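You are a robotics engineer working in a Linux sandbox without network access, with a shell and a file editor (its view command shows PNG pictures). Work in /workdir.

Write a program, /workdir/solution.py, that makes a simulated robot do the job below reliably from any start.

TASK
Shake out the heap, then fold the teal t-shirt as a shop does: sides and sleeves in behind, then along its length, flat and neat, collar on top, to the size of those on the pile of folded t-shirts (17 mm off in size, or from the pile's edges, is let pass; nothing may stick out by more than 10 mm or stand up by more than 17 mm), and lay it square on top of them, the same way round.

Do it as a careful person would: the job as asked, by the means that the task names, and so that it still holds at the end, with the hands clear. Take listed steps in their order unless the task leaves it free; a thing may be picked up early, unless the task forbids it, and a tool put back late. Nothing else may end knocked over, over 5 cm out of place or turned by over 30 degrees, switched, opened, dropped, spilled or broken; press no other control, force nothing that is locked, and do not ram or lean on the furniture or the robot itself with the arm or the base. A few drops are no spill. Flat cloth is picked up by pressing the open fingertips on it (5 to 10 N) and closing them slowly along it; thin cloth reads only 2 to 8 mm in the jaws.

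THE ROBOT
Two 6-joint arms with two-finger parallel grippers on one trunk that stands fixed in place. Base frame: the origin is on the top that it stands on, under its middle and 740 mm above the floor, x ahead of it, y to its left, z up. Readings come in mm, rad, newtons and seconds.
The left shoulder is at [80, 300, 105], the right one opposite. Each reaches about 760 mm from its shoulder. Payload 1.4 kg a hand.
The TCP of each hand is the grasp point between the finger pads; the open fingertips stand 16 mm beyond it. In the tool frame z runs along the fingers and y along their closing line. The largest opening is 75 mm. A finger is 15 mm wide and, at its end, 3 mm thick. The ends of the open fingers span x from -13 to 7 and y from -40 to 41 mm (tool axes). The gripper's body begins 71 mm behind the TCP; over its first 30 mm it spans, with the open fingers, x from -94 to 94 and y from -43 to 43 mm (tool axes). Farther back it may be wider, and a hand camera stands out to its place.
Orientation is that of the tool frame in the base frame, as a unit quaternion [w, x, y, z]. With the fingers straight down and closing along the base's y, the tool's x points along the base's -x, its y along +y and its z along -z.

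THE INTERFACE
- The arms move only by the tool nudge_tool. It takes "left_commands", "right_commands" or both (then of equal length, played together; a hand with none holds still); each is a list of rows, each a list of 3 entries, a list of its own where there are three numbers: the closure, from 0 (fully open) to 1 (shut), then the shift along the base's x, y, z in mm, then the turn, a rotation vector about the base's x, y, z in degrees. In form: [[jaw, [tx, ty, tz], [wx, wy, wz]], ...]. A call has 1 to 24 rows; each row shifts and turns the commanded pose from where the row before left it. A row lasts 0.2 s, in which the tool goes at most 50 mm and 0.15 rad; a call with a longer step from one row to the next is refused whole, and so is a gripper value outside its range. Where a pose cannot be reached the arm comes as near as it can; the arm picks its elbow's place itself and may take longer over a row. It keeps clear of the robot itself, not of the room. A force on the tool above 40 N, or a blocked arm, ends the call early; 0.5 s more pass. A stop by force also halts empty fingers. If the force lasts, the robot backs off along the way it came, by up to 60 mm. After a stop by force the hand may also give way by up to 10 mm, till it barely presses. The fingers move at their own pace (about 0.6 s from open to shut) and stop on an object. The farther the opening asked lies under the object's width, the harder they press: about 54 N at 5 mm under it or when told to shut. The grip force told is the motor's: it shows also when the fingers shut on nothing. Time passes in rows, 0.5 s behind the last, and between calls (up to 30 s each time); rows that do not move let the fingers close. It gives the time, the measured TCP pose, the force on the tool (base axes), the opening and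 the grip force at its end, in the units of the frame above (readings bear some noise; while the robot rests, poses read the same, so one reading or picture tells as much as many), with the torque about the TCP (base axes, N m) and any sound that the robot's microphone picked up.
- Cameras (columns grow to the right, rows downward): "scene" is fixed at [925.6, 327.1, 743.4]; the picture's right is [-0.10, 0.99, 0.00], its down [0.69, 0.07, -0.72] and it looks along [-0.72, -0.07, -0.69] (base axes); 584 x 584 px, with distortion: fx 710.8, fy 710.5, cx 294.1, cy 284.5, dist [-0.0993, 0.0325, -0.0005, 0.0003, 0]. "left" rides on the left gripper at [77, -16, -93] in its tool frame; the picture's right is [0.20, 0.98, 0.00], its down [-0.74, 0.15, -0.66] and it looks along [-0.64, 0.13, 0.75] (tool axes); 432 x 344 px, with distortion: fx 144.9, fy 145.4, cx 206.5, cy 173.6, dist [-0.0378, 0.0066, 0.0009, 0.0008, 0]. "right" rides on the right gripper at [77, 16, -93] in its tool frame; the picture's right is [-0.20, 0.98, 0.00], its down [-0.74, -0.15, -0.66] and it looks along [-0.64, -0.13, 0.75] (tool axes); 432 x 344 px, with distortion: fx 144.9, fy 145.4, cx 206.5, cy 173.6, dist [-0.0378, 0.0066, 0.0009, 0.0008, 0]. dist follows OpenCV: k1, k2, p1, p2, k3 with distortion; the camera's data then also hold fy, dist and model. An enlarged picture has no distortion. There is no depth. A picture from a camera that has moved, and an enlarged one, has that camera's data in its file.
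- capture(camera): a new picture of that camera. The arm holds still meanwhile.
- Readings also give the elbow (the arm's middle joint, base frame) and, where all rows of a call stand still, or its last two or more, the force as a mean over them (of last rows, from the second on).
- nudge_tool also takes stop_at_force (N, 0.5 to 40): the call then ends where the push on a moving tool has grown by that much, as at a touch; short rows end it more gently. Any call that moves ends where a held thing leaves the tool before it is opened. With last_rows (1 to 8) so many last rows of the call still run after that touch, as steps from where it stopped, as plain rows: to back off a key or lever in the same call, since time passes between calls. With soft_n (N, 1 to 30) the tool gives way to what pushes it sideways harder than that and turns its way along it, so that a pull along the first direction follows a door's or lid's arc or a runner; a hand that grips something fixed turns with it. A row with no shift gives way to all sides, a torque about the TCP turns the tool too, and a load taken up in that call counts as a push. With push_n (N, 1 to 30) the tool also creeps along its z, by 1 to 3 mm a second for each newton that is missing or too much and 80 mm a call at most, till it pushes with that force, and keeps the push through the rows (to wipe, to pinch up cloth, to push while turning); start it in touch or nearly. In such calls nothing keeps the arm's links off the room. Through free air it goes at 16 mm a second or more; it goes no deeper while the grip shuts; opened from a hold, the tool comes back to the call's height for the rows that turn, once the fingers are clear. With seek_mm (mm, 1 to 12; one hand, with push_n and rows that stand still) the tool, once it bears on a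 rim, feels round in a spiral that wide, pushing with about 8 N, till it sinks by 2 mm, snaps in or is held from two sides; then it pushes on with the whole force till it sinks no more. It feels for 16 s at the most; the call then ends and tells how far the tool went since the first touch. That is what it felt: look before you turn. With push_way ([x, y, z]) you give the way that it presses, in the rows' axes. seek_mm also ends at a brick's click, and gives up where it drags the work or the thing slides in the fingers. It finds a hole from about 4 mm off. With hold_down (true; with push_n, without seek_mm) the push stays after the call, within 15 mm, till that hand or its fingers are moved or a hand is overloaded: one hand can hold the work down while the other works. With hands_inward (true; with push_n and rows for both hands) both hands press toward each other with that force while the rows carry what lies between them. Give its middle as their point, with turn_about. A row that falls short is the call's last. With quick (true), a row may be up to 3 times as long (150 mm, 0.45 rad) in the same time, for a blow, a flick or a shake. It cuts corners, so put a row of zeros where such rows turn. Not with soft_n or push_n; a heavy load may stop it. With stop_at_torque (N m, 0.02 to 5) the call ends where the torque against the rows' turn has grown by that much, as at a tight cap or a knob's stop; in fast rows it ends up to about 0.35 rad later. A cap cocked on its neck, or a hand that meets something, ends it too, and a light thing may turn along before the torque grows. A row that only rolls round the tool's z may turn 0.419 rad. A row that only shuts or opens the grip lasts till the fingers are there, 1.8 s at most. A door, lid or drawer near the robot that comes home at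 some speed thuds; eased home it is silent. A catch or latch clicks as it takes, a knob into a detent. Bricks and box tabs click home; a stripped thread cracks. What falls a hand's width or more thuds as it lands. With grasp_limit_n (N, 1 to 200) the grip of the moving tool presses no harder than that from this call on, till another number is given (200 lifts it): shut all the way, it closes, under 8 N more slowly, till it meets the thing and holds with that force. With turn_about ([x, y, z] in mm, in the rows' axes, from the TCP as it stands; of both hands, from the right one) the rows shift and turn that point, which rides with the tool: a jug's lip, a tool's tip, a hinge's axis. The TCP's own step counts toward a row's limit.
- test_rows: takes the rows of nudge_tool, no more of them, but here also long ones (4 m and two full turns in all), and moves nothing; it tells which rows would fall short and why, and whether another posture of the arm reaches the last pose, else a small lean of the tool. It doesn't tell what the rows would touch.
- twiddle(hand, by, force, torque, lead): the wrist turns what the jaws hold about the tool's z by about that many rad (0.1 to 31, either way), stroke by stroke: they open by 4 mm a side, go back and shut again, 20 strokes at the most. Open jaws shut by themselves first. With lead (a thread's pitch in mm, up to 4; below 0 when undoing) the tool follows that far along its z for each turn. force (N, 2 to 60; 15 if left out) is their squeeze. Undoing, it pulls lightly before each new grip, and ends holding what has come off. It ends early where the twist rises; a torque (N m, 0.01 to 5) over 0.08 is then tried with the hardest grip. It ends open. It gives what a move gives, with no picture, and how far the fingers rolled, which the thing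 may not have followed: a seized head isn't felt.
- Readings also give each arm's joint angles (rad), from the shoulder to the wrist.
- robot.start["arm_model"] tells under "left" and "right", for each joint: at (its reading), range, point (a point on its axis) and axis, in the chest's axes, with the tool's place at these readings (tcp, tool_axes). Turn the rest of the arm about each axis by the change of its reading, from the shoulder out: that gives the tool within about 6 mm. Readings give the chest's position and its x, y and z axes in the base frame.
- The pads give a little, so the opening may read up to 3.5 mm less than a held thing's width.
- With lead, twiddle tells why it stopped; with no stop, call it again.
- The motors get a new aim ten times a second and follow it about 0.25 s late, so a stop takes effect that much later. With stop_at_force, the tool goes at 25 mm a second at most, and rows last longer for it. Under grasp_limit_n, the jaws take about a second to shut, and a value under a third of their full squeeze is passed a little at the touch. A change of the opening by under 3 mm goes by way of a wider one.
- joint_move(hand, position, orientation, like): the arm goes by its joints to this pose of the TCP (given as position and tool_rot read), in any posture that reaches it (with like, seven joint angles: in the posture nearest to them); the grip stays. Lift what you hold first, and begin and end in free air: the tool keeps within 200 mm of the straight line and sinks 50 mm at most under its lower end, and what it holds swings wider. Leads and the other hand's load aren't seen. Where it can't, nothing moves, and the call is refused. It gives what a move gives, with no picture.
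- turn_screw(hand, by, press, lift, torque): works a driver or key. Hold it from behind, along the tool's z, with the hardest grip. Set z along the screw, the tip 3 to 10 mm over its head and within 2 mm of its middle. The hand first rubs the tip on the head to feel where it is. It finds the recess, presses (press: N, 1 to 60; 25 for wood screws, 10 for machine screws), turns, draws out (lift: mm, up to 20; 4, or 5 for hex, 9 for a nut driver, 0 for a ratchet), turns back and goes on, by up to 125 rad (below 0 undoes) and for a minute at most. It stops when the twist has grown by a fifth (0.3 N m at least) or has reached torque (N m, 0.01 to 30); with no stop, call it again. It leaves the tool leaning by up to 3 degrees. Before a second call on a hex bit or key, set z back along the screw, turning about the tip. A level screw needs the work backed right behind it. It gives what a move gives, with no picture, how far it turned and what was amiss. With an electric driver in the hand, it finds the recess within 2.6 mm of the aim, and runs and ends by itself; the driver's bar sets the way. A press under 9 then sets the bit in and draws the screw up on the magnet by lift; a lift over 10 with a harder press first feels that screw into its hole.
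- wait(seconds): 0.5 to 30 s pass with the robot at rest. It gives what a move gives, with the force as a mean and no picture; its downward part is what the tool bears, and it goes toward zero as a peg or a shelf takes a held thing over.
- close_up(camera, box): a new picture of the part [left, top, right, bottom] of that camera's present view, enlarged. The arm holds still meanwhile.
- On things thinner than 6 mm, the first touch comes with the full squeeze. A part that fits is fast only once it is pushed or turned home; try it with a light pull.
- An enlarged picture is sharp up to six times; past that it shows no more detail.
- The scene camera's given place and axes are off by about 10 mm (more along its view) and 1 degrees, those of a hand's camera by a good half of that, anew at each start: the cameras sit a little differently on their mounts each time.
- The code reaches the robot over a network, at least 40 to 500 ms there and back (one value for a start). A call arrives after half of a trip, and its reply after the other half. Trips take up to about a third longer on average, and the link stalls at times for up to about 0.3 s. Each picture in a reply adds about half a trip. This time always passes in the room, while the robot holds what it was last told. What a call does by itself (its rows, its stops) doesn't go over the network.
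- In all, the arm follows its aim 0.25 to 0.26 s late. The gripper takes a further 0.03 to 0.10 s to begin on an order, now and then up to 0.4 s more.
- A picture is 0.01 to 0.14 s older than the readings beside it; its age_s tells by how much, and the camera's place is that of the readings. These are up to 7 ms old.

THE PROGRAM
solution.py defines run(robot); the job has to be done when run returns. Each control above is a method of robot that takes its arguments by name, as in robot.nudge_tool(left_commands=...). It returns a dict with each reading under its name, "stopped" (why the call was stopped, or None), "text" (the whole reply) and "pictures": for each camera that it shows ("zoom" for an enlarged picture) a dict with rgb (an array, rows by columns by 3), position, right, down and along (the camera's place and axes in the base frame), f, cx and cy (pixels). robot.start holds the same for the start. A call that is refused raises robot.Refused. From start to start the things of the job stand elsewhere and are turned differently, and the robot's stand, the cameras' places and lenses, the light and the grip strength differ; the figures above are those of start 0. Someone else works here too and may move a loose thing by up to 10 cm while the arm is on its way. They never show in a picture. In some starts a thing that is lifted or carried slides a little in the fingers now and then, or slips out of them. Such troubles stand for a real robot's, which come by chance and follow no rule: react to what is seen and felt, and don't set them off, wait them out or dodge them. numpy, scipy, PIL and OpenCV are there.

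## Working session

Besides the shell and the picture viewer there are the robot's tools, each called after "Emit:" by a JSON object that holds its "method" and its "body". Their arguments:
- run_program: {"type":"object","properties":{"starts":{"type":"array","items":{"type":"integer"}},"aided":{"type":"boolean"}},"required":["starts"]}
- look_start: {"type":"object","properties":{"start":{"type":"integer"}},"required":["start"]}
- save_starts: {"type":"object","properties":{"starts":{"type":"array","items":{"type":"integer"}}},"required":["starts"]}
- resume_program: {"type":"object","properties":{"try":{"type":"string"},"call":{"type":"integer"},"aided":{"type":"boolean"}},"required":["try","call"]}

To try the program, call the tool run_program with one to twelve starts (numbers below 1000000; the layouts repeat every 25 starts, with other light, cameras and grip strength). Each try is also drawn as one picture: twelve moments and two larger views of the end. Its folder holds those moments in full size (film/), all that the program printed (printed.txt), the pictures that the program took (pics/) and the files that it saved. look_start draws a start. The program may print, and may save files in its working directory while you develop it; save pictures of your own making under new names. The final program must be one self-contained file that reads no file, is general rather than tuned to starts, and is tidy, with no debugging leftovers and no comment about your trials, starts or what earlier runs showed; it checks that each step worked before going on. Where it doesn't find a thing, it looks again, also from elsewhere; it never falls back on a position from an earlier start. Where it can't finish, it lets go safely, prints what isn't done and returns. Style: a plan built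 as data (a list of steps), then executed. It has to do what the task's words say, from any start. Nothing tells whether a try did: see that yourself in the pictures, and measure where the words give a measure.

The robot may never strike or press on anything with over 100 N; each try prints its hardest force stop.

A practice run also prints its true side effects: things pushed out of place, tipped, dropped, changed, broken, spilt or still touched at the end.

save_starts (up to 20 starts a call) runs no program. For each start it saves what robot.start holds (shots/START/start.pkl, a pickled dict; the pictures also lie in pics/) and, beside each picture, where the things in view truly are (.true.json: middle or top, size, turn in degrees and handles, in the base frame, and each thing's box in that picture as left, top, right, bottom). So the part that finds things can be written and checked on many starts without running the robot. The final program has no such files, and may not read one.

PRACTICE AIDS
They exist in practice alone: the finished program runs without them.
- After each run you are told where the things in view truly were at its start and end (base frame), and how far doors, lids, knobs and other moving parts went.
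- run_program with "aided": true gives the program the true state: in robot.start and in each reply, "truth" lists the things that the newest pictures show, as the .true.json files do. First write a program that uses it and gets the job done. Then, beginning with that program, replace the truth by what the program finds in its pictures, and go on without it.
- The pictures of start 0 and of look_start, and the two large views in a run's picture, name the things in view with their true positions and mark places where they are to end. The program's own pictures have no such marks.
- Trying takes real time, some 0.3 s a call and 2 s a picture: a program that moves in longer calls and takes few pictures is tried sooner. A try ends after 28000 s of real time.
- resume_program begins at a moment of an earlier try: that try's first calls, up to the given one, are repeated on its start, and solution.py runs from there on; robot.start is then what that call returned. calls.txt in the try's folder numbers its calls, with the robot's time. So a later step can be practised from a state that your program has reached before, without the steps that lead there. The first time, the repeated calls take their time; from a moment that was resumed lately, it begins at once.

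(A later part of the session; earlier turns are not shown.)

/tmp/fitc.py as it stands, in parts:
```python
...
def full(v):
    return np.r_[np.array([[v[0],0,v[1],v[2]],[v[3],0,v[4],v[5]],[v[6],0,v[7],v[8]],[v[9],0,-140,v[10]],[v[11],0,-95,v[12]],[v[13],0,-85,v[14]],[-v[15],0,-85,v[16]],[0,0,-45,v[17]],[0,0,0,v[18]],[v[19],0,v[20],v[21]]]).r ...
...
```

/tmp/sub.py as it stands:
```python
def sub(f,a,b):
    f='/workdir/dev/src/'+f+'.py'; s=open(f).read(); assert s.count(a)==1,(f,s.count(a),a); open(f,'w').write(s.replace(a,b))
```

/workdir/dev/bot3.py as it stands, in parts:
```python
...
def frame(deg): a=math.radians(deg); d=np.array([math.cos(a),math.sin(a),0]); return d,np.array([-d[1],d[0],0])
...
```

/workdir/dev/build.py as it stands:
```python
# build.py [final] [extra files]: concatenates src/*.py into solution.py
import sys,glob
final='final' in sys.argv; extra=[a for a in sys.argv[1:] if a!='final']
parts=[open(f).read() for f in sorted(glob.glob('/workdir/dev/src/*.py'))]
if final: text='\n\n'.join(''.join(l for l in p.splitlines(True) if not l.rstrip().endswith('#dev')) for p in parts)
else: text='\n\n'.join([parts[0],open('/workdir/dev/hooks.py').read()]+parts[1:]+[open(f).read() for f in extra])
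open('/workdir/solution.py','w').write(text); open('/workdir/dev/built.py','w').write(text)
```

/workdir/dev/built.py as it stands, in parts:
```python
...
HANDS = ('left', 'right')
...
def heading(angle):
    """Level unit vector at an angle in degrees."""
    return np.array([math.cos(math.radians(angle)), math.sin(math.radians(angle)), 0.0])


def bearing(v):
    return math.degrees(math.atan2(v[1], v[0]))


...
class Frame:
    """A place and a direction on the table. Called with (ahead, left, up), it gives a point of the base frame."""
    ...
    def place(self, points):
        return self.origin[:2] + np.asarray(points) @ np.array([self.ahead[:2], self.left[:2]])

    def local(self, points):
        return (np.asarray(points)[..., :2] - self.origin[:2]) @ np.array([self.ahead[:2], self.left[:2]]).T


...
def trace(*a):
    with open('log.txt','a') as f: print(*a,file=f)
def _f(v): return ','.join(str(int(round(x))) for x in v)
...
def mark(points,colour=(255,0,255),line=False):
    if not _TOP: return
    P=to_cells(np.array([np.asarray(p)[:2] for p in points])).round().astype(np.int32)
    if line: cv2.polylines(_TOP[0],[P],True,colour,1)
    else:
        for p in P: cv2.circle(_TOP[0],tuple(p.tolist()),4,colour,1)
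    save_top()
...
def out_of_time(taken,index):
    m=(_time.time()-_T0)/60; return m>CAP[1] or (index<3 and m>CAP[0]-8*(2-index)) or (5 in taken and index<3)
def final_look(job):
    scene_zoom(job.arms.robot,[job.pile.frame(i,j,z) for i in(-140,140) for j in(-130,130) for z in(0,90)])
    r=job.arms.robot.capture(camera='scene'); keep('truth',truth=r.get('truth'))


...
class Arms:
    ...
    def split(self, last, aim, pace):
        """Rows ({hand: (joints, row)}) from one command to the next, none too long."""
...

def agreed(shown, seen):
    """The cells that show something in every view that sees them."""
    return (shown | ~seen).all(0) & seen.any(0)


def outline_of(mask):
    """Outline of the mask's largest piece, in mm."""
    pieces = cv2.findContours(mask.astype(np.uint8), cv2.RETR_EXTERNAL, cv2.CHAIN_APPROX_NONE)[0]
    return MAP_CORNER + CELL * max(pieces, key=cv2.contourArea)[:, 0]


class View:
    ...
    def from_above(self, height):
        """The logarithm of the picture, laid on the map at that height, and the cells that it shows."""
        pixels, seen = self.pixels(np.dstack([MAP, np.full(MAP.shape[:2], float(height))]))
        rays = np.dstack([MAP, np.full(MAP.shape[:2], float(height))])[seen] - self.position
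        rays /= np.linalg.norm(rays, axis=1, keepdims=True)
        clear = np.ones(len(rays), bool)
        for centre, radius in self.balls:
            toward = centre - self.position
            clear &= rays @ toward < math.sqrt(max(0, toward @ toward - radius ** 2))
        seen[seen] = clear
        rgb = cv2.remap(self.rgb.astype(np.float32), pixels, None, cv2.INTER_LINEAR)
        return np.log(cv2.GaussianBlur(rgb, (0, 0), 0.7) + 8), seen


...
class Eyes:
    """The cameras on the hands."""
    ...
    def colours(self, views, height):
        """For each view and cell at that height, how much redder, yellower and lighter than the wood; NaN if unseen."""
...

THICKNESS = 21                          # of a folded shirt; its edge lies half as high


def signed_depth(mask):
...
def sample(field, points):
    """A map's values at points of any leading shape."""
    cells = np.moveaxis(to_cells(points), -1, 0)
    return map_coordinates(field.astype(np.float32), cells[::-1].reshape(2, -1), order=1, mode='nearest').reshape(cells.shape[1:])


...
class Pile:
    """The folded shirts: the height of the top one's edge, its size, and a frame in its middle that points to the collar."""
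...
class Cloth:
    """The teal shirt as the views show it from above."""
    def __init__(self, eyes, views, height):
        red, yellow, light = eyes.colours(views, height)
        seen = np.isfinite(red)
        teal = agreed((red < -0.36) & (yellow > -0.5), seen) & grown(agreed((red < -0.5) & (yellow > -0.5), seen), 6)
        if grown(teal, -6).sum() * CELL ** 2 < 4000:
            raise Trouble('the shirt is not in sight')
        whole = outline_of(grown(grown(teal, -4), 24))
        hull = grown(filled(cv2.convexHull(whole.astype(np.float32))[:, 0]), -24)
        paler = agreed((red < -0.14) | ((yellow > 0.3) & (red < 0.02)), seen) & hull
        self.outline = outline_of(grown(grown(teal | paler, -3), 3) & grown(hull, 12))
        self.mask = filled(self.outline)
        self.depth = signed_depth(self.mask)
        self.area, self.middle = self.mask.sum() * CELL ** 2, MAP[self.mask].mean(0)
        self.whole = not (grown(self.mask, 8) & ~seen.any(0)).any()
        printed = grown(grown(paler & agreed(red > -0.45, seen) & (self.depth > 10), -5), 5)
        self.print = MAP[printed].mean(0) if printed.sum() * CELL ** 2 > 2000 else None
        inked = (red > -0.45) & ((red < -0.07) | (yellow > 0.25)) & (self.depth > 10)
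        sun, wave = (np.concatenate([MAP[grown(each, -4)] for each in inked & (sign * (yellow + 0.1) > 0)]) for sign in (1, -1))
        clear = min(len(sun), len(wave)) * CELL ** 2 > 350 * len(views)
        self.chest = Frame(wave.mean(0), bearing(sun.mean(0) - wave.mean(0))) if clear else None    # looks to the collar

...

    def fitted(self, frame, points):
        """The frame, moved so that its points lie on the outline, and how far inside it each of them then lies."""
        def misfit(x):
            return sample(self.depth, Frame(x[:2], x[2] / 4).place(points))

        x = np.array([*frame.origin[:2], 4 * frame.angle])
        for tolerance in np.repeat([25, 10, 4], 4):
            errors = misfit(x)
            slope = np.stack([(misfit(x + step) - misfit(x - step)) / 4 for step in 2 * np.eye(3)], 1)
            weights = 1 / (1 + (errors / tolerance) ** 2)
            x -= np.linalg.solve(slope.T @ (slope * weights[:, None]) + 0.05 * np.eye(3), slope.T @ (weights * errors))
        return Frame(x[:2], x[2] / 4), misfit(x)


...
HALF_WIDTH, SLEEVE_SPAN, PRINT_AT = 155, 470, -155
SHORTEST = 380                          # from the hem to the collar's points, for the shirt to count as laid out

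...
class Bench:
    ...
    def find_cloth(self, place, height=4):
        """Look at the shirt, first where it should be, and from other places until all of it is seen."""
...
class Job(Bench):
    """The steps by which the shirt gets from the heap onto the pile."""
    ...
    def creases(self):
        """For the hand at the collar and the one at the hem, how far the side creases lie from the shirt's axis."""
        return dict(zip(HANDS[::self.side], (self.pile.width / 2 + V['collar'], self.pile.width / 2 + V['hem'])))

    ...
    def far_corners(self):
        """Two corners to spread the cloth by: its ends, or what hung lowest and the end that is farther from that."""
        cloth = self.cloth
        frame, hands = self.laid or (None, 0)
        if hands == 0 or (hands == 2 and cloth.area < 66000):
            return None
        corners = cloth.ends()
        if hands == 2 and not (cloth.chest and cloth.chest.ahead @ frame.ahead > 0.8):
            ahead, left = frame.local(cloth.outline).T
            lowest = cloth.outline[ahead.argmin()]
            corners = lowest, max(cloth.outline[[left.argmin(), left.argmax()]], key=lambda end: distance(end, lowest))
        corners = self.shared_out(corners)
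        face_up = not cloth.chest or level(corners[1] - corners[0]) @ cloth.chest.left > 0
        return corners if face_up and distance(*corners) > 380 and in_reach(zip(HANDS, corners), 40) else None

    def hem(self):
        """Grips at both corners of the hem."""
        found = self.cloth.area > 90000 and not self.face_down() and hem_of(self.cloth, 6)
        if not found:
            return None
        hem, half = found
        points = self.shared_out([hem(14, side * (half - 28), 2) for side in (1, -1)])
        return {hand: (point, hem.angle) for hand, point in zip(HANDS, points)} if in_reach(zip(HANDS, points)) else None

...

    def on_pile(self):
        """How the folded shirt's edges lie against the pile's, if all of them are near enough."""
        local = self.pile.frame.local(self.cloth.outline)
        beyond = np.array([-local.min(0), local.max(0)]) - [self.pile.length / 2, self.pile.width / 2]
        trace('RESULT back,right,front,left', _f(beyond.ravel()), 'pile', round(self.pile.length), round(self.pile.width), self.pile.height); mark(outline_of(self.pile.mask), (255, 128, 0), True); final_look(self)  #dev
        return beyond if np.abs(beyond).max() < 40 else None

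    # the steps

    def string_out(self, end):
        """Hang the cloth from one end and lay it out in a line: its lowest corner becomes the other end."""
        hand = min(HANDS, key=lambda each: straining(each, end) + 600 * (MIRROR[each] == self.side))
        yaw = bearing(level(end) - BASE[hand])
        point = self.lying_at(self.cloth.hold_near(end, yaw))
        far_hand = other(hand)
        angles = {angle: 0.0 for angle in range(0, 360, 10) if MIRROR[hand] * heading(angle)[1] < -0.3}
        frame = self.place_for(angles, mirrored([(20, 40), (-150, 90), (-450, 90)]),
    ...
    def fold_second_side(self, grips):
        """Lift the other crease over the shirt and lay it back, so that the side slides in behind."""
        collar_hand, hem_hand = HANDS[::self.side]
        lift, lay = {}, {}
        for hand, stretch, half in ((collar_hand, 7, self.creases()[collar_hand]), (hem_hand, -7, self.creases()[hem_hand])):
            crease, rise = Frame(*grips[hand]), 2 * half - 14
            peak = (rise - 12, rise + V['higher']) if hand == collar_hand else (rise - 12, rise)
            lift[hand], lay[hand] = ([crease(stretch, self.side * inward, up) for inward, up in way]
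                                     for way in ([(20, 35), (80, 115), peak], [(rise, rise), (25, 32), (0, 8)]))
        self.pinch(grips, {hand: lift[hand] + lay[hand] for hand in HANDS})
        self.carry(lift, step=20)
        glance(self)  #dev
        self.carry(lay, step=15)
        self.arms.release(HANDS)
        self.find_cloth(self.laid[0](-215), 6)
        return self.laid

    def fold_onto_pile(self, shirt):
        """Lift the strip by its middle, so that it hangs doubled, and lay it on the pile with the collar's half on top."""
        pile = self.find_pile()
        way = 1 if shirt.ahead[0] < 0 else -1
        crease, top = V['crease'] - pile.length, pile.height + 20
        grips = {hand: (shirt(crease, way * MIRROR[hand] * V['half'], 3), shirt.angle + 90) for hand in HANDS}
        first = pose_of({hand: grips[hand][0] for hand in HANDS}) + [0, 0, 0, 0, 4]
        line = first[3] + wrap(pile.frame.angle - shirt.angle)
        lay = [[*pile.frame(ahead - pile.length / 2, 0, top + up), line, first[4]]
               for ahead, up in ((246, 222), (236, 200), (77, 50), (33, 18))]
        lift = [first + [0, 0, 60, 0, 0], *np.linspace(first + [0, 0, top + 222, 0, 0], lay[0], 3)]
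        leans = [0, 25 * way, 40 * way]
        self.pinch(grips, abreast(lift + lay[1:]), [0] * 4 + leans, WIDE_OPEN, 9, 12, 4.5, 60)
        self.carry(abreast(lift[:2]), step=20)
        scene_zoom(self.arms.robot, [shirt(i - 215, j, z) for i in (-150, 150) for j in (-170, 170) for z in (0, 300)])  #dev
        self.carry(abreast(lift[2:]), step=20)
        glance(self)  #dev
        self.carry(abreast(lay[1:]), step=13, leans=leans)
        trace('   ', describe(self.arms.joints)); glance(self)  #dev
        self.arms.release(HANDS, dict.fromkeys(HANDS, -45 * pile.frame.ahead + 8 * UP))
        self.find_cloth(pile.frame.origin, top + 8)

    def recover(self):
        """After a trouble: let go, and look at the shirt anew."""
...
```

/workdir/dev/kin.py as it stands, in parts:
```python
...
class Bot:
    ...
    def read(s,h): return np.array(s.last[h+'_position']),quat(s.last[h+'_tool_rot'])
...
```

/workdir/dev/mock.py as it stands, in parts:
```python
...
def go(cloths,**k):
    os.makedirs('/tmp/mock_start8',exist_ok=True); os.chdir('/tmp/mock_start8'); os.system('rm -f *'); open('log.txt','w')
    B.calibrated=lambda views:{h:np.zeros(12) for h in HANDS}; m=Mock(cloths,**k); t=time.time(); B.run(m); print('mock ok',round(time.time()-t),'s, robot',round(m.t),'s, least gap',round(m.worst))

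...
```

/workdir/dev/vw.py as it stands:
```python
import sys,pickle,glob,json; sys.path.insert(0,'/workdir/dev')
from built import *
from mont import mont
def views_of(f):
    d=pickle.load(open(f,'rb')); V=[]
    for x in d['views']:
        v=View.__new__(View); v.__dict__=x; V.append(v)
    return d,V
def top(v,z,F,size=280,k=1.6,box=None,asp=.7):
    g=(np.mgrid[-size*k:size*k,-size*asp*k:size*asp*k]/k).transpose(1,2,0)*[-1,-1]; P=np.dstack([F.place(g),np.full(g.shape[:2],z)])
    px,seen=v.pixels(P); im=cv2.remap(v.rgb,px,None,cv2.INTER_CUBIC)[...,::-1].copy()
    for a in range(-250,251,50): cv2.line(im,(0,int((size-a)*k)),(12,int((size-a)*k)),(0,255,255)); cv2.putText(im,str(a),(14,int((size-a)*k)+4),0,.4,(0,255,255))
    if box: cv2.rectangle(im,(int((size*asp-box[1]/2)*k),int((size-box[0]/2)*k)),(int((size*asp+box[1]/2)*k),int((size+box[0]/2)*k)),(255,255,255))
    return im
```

View /workdir/dev/m1.png

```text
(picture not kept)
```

```bash
cd /workdir/dev; ls /workdir/runs | tail -3; diff -rq src src_052; cat /tmp/sub.py; cat replay.py
```

```text
053_start6
053_start7
053_start8
Files src/d_things.py and src_052/d_things.py differ
Files src/e_shirt.py and src_052/e_shirt.py differ
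Files src/f_bench.py and src_052/f_bench.py differ
Files src/g_job.py and src_052/g_job.py differ
def sub(f,a,b):
    f='/workdir/dev/src/'+f+'.py'; s=open(f).read(); assert s.count(a)==1,(f,s.count(a),a); open(f,'w').write(s.replace(a,b))
# plans one step from a saved state with the mock robot
import sys,pickle,os,glob; sys.path.insert(0,'/workdir/dev')
from mock import *
from vw import views_of
os.makedirs('/tmp/mock_start8',exist_ok=True); os.chdir('/tmp/mock_start8')
class Stop(Exception): pass
def state(run,s,k):
    d=pickle.load(open(f'/workdir/data/{run}/{s}/k001_survey.pkl','rb')); m=Mock([lambda:None]); j=Job(m); j.top=d['top']; P=Pile.__new__(Pile); P.__dict__.update(d['pile'])
    if not hasattr(P.frame,'ahead'): P.frame=Frame(*P.frame)
    j.pile=j.planner.pile=P; j.side=1 if P.frame.origin[1]<0 else -1
    c,V_=views_of(f'/workdir/data/{run}/{s}/k{k:03d}_cloth.pkl'); j.eyes.wood=c['wood']; j.cloth=Cloth(j.eyes,V_,c['height']); j.truth=c['truth']
    j.check_unmoved=lambda p:None; j.find_pile=lambda:j.pile
    def stop(*a): raise Stop
    j.find_cloth=stop; B.glance=B.mark=B.scene_zoom=lambda *a,**k:None
    j.arms.travel({h:lookout(h,-.1*MIRROR[h]) for h in HANDS},SHUT); j.rows=[]; send=j.arms.send
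    def spy(rows,quick): j.rows.append(rows); send(rows,quick)
    j.arms.send=spy
    return j
def act(f,*a):
    try: f(*a)
    except Stop: pass
if __name__=='__main__':
    j=state('050',22,7); V.update(hem_grip=0); act(j.spread_from_hem,j.hem())
    for rows in j.rows[-5:-2]:
        print()
        for r in rows:
            Q={h:r[h][0] for h in r}; b={h:chain(h,Q[h])[2] for h in Q}
            print(*[f'{h[0]} {Q[h].round(2)} {fingertips(h,Q[h]).round()} own {own_gaps(h,b[h]).min():.0f}' for h in Q],'gap',round(gaps(*b.values()).min()))
```

```bash
cd /workdir/dev; cp -r src src_053; cat > /tmp/e1.py <<'E'
import sys; sys.path.insert(0,'/tmp')
from sub import sub
sub('g_job',"found = self.cloth.area > 90000 and not","found = self.cloth.area > OPENED and not")
sub('g_job',"cloth.area < 66000):","cloth.area < OPENED):")
sub('e_shirt',"SHORTEST = 380 ","OPENED = 66000                          # square mm that the shirt covers once it is no longer a bundle\nSHORTEST = 380 ")
sub('g_job',"""        for hand, stretch, half in ((collar_hand, 7, self.creases()[collar_hand]), (hem_hand, -7, self.creases()[hem_hand])):
            crease, rise = Frame(*grips[hand]), 2 * half - 14
            peak = (rise - 12, rise + V['higher']) if hand == collar_hand else (rise - 12, rise)
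            lift[hand], lay[hand] = ([crease(stretch, self.side * inward, up) for inward, up in way]
                                     for way in ([(20, 35), (80, 115), peak], [(rise, rise), (25, 32), (0, 8)]))
""","""        collar, hem = (2 * half for half in self.creases().values())
        ways = {collar_hand: (7, [(collar - 10, 175), (collar + 18, 150), (48, 35)]),      # high, so that the sleeve hangs free
                hem_hand: (-7, [(hem - 20, 148), (hem - 5, 100), (68, 35)])}
        for hand, (stretch, over) in ways.items():
            way = [Frame(*grips[hand])(stretch, self.side * inward, up) for inward, up in [(20, 35), (75, 118), *over, (0, 8)]]
            lift[hand], lay[hand] = way[:3], way[3:]
""")
sub('g_job',"""        self.find_cloth(pile.frame.origin, top + 8)
""","""        self.find_cloth(pile.frame.origin, top + 8)
        return pile.frame, 0
""")
sub('d_things',"""        red, yellow, light = eyes.colours(views, height)
        seen = np.isfinite(red)
        teal""","""        self.views, self.height = views, height
        red, yellow, _ = eyes.colours(views, height)
        seen = np.isfinite(red)
        teal""")
sub('d_things',"""    def fitted(self, frame, points):""",'''    def hump(self, frame):
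        """How far the highest part round the frame's origin stands above the usual top, from the grain in two views."""
        first, second = self.views[-2:]
        spots = frame.place(np.moveaxis(np.mgrid[-105:75, -85:85], 0, -1))
        across = heading(bearing(first.position - second.position) + 90)[:2]
        heights = self.height + np.arange(-24, 46, 2.0)
        grains = [first.grain(spots, z) for z in heights]
        match = max((np.array([blurred(grain * second.grain(spots + shift * across, z), 8) for grain, z in zip(grains, heights)])
                     for shift in np.arange(-9, 10, 1.5)), key=lambda scores: scores.max(0).mean())
        tops = cv2.medianBlur(heights[match.argmax(0)].astype(np.uint8), 25)[(match.max(0) > 0.3) & (sample(self.depth, spots) > 8)]
        return np.percentile(tops, 99) - np.median(tops) if tops.size else 0.0

    def fitted(self, frame, points):''')
sub('c_eyes',"""def agreed(shown, seen):""","""def blurred(picture, width):
    return cv2.GaussianBlur(picture, (0, 0), width)


def agreed(shown, seen):""")
sub('c_eyes',"""        return np.log(cv2.GaussianBlur(rgb, (0, 0), 0.7) + 8), seen
""",'''        return np.log(blurred(rgb, 0.7) + 8), seen

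    def grain(self, spots, height):
        """The fine pattern that shows at a grid of spots at that height, evened out in contrast."""
        pixels = self.pixels(np.dstack([spots, np.full(spots.shape[:2], height)]))[0]
        tone = np.log(cv2.remap(self.rgb, pixels, None, cv2.INTER_LINEAR).mean(2, dtype=np.float32) + 8)
        fine = blurred(tone, 1) - blurred(tone, 3)
        return fine / np.sqrt(blurred(fine ** 2, 4) + 1e-6)
''')
a=open('/workdir/dev/src/g_job.py').read(); i=a.index("    def on_pile(self):"); j=a.index("    # the steps\n")
a=a[:i]+'''    def faults(self):
        """What is amiss with the folded shirt on the pile."""
        cloth, pile = self.cloth, self.pile
        ahead, left = pile.frame.local(cloth.outline).T
        half = np.array([pile.length, pile.width]) / 2 + RIM
        beyond = np.array([[-ahead.min(), -left.min()], [ahead.max(), left.max()]]) - half
        flanks = np.abs(ahead + 15) < half[0] - 35
        edges = [-left[flanks & (left < 0)], left[flanks & (left > 0)], -ahead[(np.abs(left) < half[1] - 30) & (ahead < 0)]]
        if np.abs(beyond).max() > 60 or not all(map(len, edges)):
            return ['it is not on the pile']
        bulge = max(side - np.median(edge) for side, edge in zip((-left.min(), left.max(), -ahead.min()), edges))
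        hump = cloth.hump(pile.frame)
        trace('RESULT back,right,front,left', _f(beyond.ravel()), 'size', _f(beyond.sum(0)), 'bulges', _f([side - np.median(edge) for side, edge in zip((-left.min(), left.max(), -ahead.min()), edges)]), 'hump', hump, 'pile', round(pile.length), round(pile.width), pile.height); mark(outline_of(pile.mask), (255, 128, 0), True); final_look(self)  #dev
        checks = {'it is not the right way round': cloth.chest and cloth.chest.ahead @ pile.frame.ahead > 0.9,
                  'it is off in size': np.abs(beyond.sum(0)).max() <= 14,
                  "it is off the pile's edges": -14 <= beyond.min() and beyond.max() <= 10,
                  'a part sticks out': bulge <= 10,
                  'a part stands up': hump <= 15}
        return [fault for fault, passed in checks.items() if not passed]

    def on_pile(self):
        faults = self.faults()
        if faults:
            print('not good enough:', '; '.join(faults))
            trace('FAULTS', faults)  #dev
        return None if faults else self.cloth

'''+a[j:]
open('/workdir/dev/src/g_job.py','w').write(a)
sub('d_things',"THICKNESS = 21                          # of a folded shirt; its edge lies half as high\n","THICKNESS = 21                          # of a folded shirt; its edge lies half as high\nRIM = 6                                 # by which its rounded edges reach beyond what the views agree on\n")
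E
python /tmp/e1.py; sed -i 's/ or (5 in taken and index<3)//' hooks.py; cat > x_var.py <<'E'
_S=[1,2,5,6,7,8,9,12,15,17,20,21]; _i=_S.index(_START) if _START in _S else _START
V.update(half=(52,61)[_i%2],collar=(-12,-17)[_i//2%2],hem=(-4,-2)[_i//2%2],crease=-6)
CAP[:]=[54,68]
_run=run
def run(robot):
    trace('VARIANT',V)
    try: _run(robot)
    except Exception:
        import traceback; trace('CRASH',traceback.format_exc())
    trace('END min',round((_time.time()-_T0)/60))
E
python build.py x_var.py; cat > /tmp/b5.py <<'E'
import sys,glob,json,pickle,time; sys.path.insert(0,'/workdir/dev')
from vw import *
import built as B
B.trace=print; B.mark=B.final_look=lambda *a,**k:None
for a in sys.argv[1:]:
  run,S=a.split(':')
  for s in S.split(','):
    D=f'/workdir/data/{run}/{s}/'
    for fp in sorted(glob.glob(D+'k*_pile.pkl')):
      d,V_=views_of(fp); e=Eyes.__new__(Eyes); e.wood=d['wood']; j=Job.__new__(Job); j.pile=Pile(e,V_)
      fs=sorted(glob.glob(D+'k*_cloth.pkl')); after=[f for f in fs if f>fp][0]; d,V_=views_of(after); j.cloth=Cloth(e,V_,d['height']); t=time.time()
      print(run,s,d['truth'] and d['truth']['top_z'],end=' '); print('     ',j.faults(),round(time.time()-t,1))
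E
python /tmp/b5.py 052:1,3,6,7,8,17,20,21 053:1,6,7,8,12,17,20,21
```

```text
052 1 76.0 RESULT back,right,front,left 10,18,-9,12 size 0,31 bulges 15,10,5 hump 8.0 pile 218 178 31.5
      ['it is off in size', "it is off the pile's edges", 'a part sticks out'] 1.7
052 3 84.0 RESULT back,right,front,left 3,11,1,2 size 4,13 bulges 14,6,2 hump 16.0 pile 219 178 31.5
      ["it is off the pile's edges", 'a part sticks out', 'a part stands up'] 1.7
052 6 76.0 RESULT back,right,front,left 5,17,11,3 size 16,19 bulges 11,5,2 hump 6.0 pile 216 179 31.5
      ['it is off in size', "it is off the pile's edges", 'a part sticks out'] 1.6
052 7 81.0 RESULT back,right,front,left -5,20,0,4 size -5,24 bulges 19,10,3 hump 6.0 pile 221 177 31.5
      ['it is off in size', "it is off the pile's edges", 'a part sticks out'] 1.6
052 8 80.0 RESULT back,right,front,left 8,21,7,2 size 16,23 bulges 16,5,6 hump 8.0 pile 212 174 31.5
      ['it is off in size', "it is off the pile's edges", 'a part sticks out'] 1.6
052 17 77.0 RESULT back,right,front,left 15,27,-9,5 size 7,32 bulges 13,4,4 hump 8.0 pile 216 173 31.5
      ['it is off in size', "it is off the pile's edges", 'a part sticks out'] 1.6
052 20 87.0 RESULT back,right,front,left -3,6,9,9 size 6,15 bulges 11,8,1 hump 8.0 pile 219 176 31.5
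      ['it is off in size', 'a part sticks out'] 1.6
052 21 83.0 RESULT back,right,front,left -4,20,2,12 size -2,32 bulges 19,11,4 hump 10.0 pile 218 177 31.5
      ['it is off in size', "it is off the pile's edges", 'a part sticks out'] 1.6
053 1 91.0 RESULT back,right,front,left 8,-3,-5,6 size 3,3 bulges 3,8,3 hump 14.0 pile 218 177 31.5
      [] 1.6
053 6 84.0 RESULT back,right,front,left 3,14,-2,-5 size 1,10 bulges 21,3,6 hump 12.0 pile 213 178 31.5
      ["it is off the pile's edges", 'a part sticks out'] 1.6
053 7 94.0 RESULT back,right,front,left -1,-6,2,-6 size 1,-12 bulges 4,3,5 hump 12.0 pile 221 177 31.5
      [] 1.6
053 8 81.0 RESULT back,right,front,left 1,18,5,-8 size 6,11 bulges 12,2,4 hump 4.0 pile 212 175 31.5
      ["it is off the pile's edges", 'a part sticks out'] 1.6
053 12 84.0 RESULT back,right,front,left -6,18,-3,-2 size -9,16 bulges 13,6,3 hump 10.0 pile 216 175 31.5
      ['it is off in size', "it is off the pile's edges", 'a part sticks out'] 1.5
053 17 86.0 RESULT back,right,front,left 3,12,-3,-2 size 0,11 bulges 8,4,2 hump 12.0 pile 215 173 31.5
      ["it is off the pile's edges"] 1.6
053 20 85.0 RESULT back,right,front,left -3,15,-3,-2 size -6,12 bulges 14,5,2 hump 10.0 pile 220 177 31.5
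      ["it is off the pile's edges", 'a part sticks out'] 1.6
053 21 90.0 RESULT back,right,front,left -4,8,-1,1 size -5,9 bulges 9,5,3 hump 12.0 pile 218 177 31.5
      [] 1.6
```

```bash
cd /workdir/dev; cat > /tmp/e2.py <<'E'
import sys; sys.path.insert(0,'/tmp')
from sub import sub
sub('g_job','''    def creases(self):
        """For the hand at the collar and the one at the hem, how far the side creases lie from the shirt's axis."""
        return dict(zip(HANDS[::self.side], (self.pile.width / 2 + V['collar'], self.pile.width / 2 + V['hem'])))
''','''    def crease(self, side):
        """How far the crease on that side lies from the shirt's axis, at the collar and at the hem.

        It narrows toward the collar, since the shoulders spread again when the sleeves hang in the last fold."""
        return self.pile.width / 2 + np.array([V['first'] if side == self.side else V['second'], V['hem']])
''')
sub('g_job',"        (collar_hand, collar), (hem_hand, hem) = self.creases().items()\n","        (collar_hand, hem_hand), (collar, hem) = HANDS[::self.side], self.crease(side)\n")
sub('g_job',"""        collar, hem = self.creases().values()
        edges = np.concatenate([np.linspace((0, side * (collar + 4)), (-450, side * (hem + 4)), 16)[2:13] for side in sides])
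""","""        edges = np.concatenate([np.linspace(*np.c_[[0, -450], side * (self.crease(side) + 4)], 16)[2:13] for side in sides])
""")
sub('g_job',"        collar, hem = (2 * half for half in self.creases().values())\n","        collar, hem = self.crease(1) + self.crease(-1)\n")
E
python /tmp/e2.py; sed -i "s/^V.update.*/V.update(half=(52,61)[_i%2],first=-10,second=(-13,-21)[_i\/\/2%2],hem=-4,crease=-6)/" x_var.py; python build.py x_var.py; sed -i 's/B.calibrated=lambda/B.MOST_STEPS=7; B.calibrated=lambda/' mock.py; python mock.py a 2>&1 | tail -12; grep -E "OP|RESULT|FAULT|CRASH|TROUBLE|Error|stance|place" /tmp/mock_start8/log.txt; grep -A14 "OP fold the second" /tmp/mock_start8/log.txt | cut -c1-170; df -h /workdir | tail -1
```

```text
string the heap out
shake it out by two corners
lay it flat from its hem
fold the first side in behind
fold the second side in behind
fold it along its length onto the pile
not good enough: it is not the right way round
string the heap out
Not done: the teal shirt is not neatly folded on the pile.
mock ok 46 s, robot 309 s, least gap 24
OP string the heap out min 0
  place 420,430 80 cost 1
  stance 156 ['l yaw -32 tilt 30 lean -0']
OP shake it out by two corners min 0
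  place 230,270 150 cost 84
  stance 41 ['l yaw 78 tilt 30 lean 0', 'r yaw 78 tilt 21 lean 0']
OP lay it flat from its hem min 0
  place 560,20 -30 cost 266
  stance 211 ['l yaw -30 tilt 12 lean 0', 'r yaw -30 tilt 5 lean 0']
OP fold the first side in behind min 0
  place 310,0 225 cost 417
  stance 66 ['l yaw -29 tilt 17 lean 0', 'r yaw 149 tilt -19 lean -0']
OP fold the second side in behind min 1
  stance 13 ['l yaw -45 tilt 5 lean 0', 'r yaw 139 tilt -29 lean 0']
OP fold it along its length onto the pile min 1
  stance 84 ['l yaw 46 tilt -34 lean 0', 'r yaw 46 tilt 22 lean -0']
RESULT back,right,front,left -6,-1,-4,-3 size -11,-4 bulges 2,1,2 hump 6.0 pile 218 176 31.5
FAULTS ['it is not the right way round']
OP string the heap out min 1
  place 420,430 80 cost 1
  stance 235 ['l yaw -53 tilt 29 lean -0']
OP fold the second side in behind min 1
  stance 13 ['l yaw -45 tilt 5 lean 0', 'r yaw 139 tilt -29 lean 0']
  pinch.travel t=194.6 r3 | l 306,201,222 e 0,0,0 F 0,0,0 op 37.5 | r 467,-123,236 e 0,0,0 F 0,0,0 op 37.5 gap 188  
  pinch.travel t=198.9 r0 | l 259,240,126 e 4,0,-6 F 0,0,0 op 37.5 | r 569,-49,132 e 4,7,0 F 0,0,0 op 37.5 gap 98  
  fold_second_side.pinch t=200.4 r0 | l 273,220,27 e -1,-2,-7 F 0,0,0 op 37.5 | r 546,-38,21 e -1,1,-13 F 0,0,0 op 37.5 gap 69  
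  pinch.press t=202.5 r0 | l 269,224,-12 e -5,2,-13 F 0,0,0 op 37.5 | r 534,-37,-28 e -13,2,-32 F 0,0,0 op 37.5 gap 71  
  pinch.shut t=204.2 r0 | l 269,224,-11 e -4,2,-12 F 0,0,0 op 6.5 | r 538,-36,-21 e -9,2,-25 F 0,0,0 op 6.5 gap 71  
  pinch.shut t=205.1 r0 | l 269,224,-11 e -4,2,-12 F 0,0,0 op 6.5 | r 538,-36,-21 e -9,2,-25 F 0,0,0 op 6.5 gap 71  
  carry.carry t=208.4 r0 | l 164,126,183 e -4,0,8 F 0,0,0 op 6.5 | r 451,-150,151 e 3,-2,3 F 0,0,0 op 6.5 gap 110  
  carry.carry t=213.1 r0 | l 269,230,2 e 1,3,-6 F 0,0,0 op 6.5 | r 549,-40,4 e -3,4,-5 F 0,0,0 op 6.5 gap 105  
  release.grip t=214.0 r0 | l 269,230,2 e 1,3,-6 F 0,0,0 op 37.5 | r 549,-40,4 e -3,4,-5 F 0,0,0 op 37.5 gap 105  
  fold_second_side.release t=215.3 r0 | l 268,226,96 e 0,-1,8 F 0,0,0 op 37.5 | r 552,-44,102 e 0,-1,14 F 0,0,0 op 37.5 gap 114  
  overlook.travel t=220.8 r0 | l 319,163,261 e 0,0,0 F 0,0,0 op 0.0 | r 404,-108,261 e 0,0,0 F 0,0,0 op 0.0 gap 177  
  overlook.travel t=224.3 r0 | l 334,163,411 e -1,0,1 F 0,0,0 op 0.0 | r 303,-122,406 e -6,-3,-3 F 0,0,0 op 0.0 gap 199  
SEEN k011 area 77816 mid 359,43 print 313,88 
/dev/vda        252G  5.9G   76G   8% /
```

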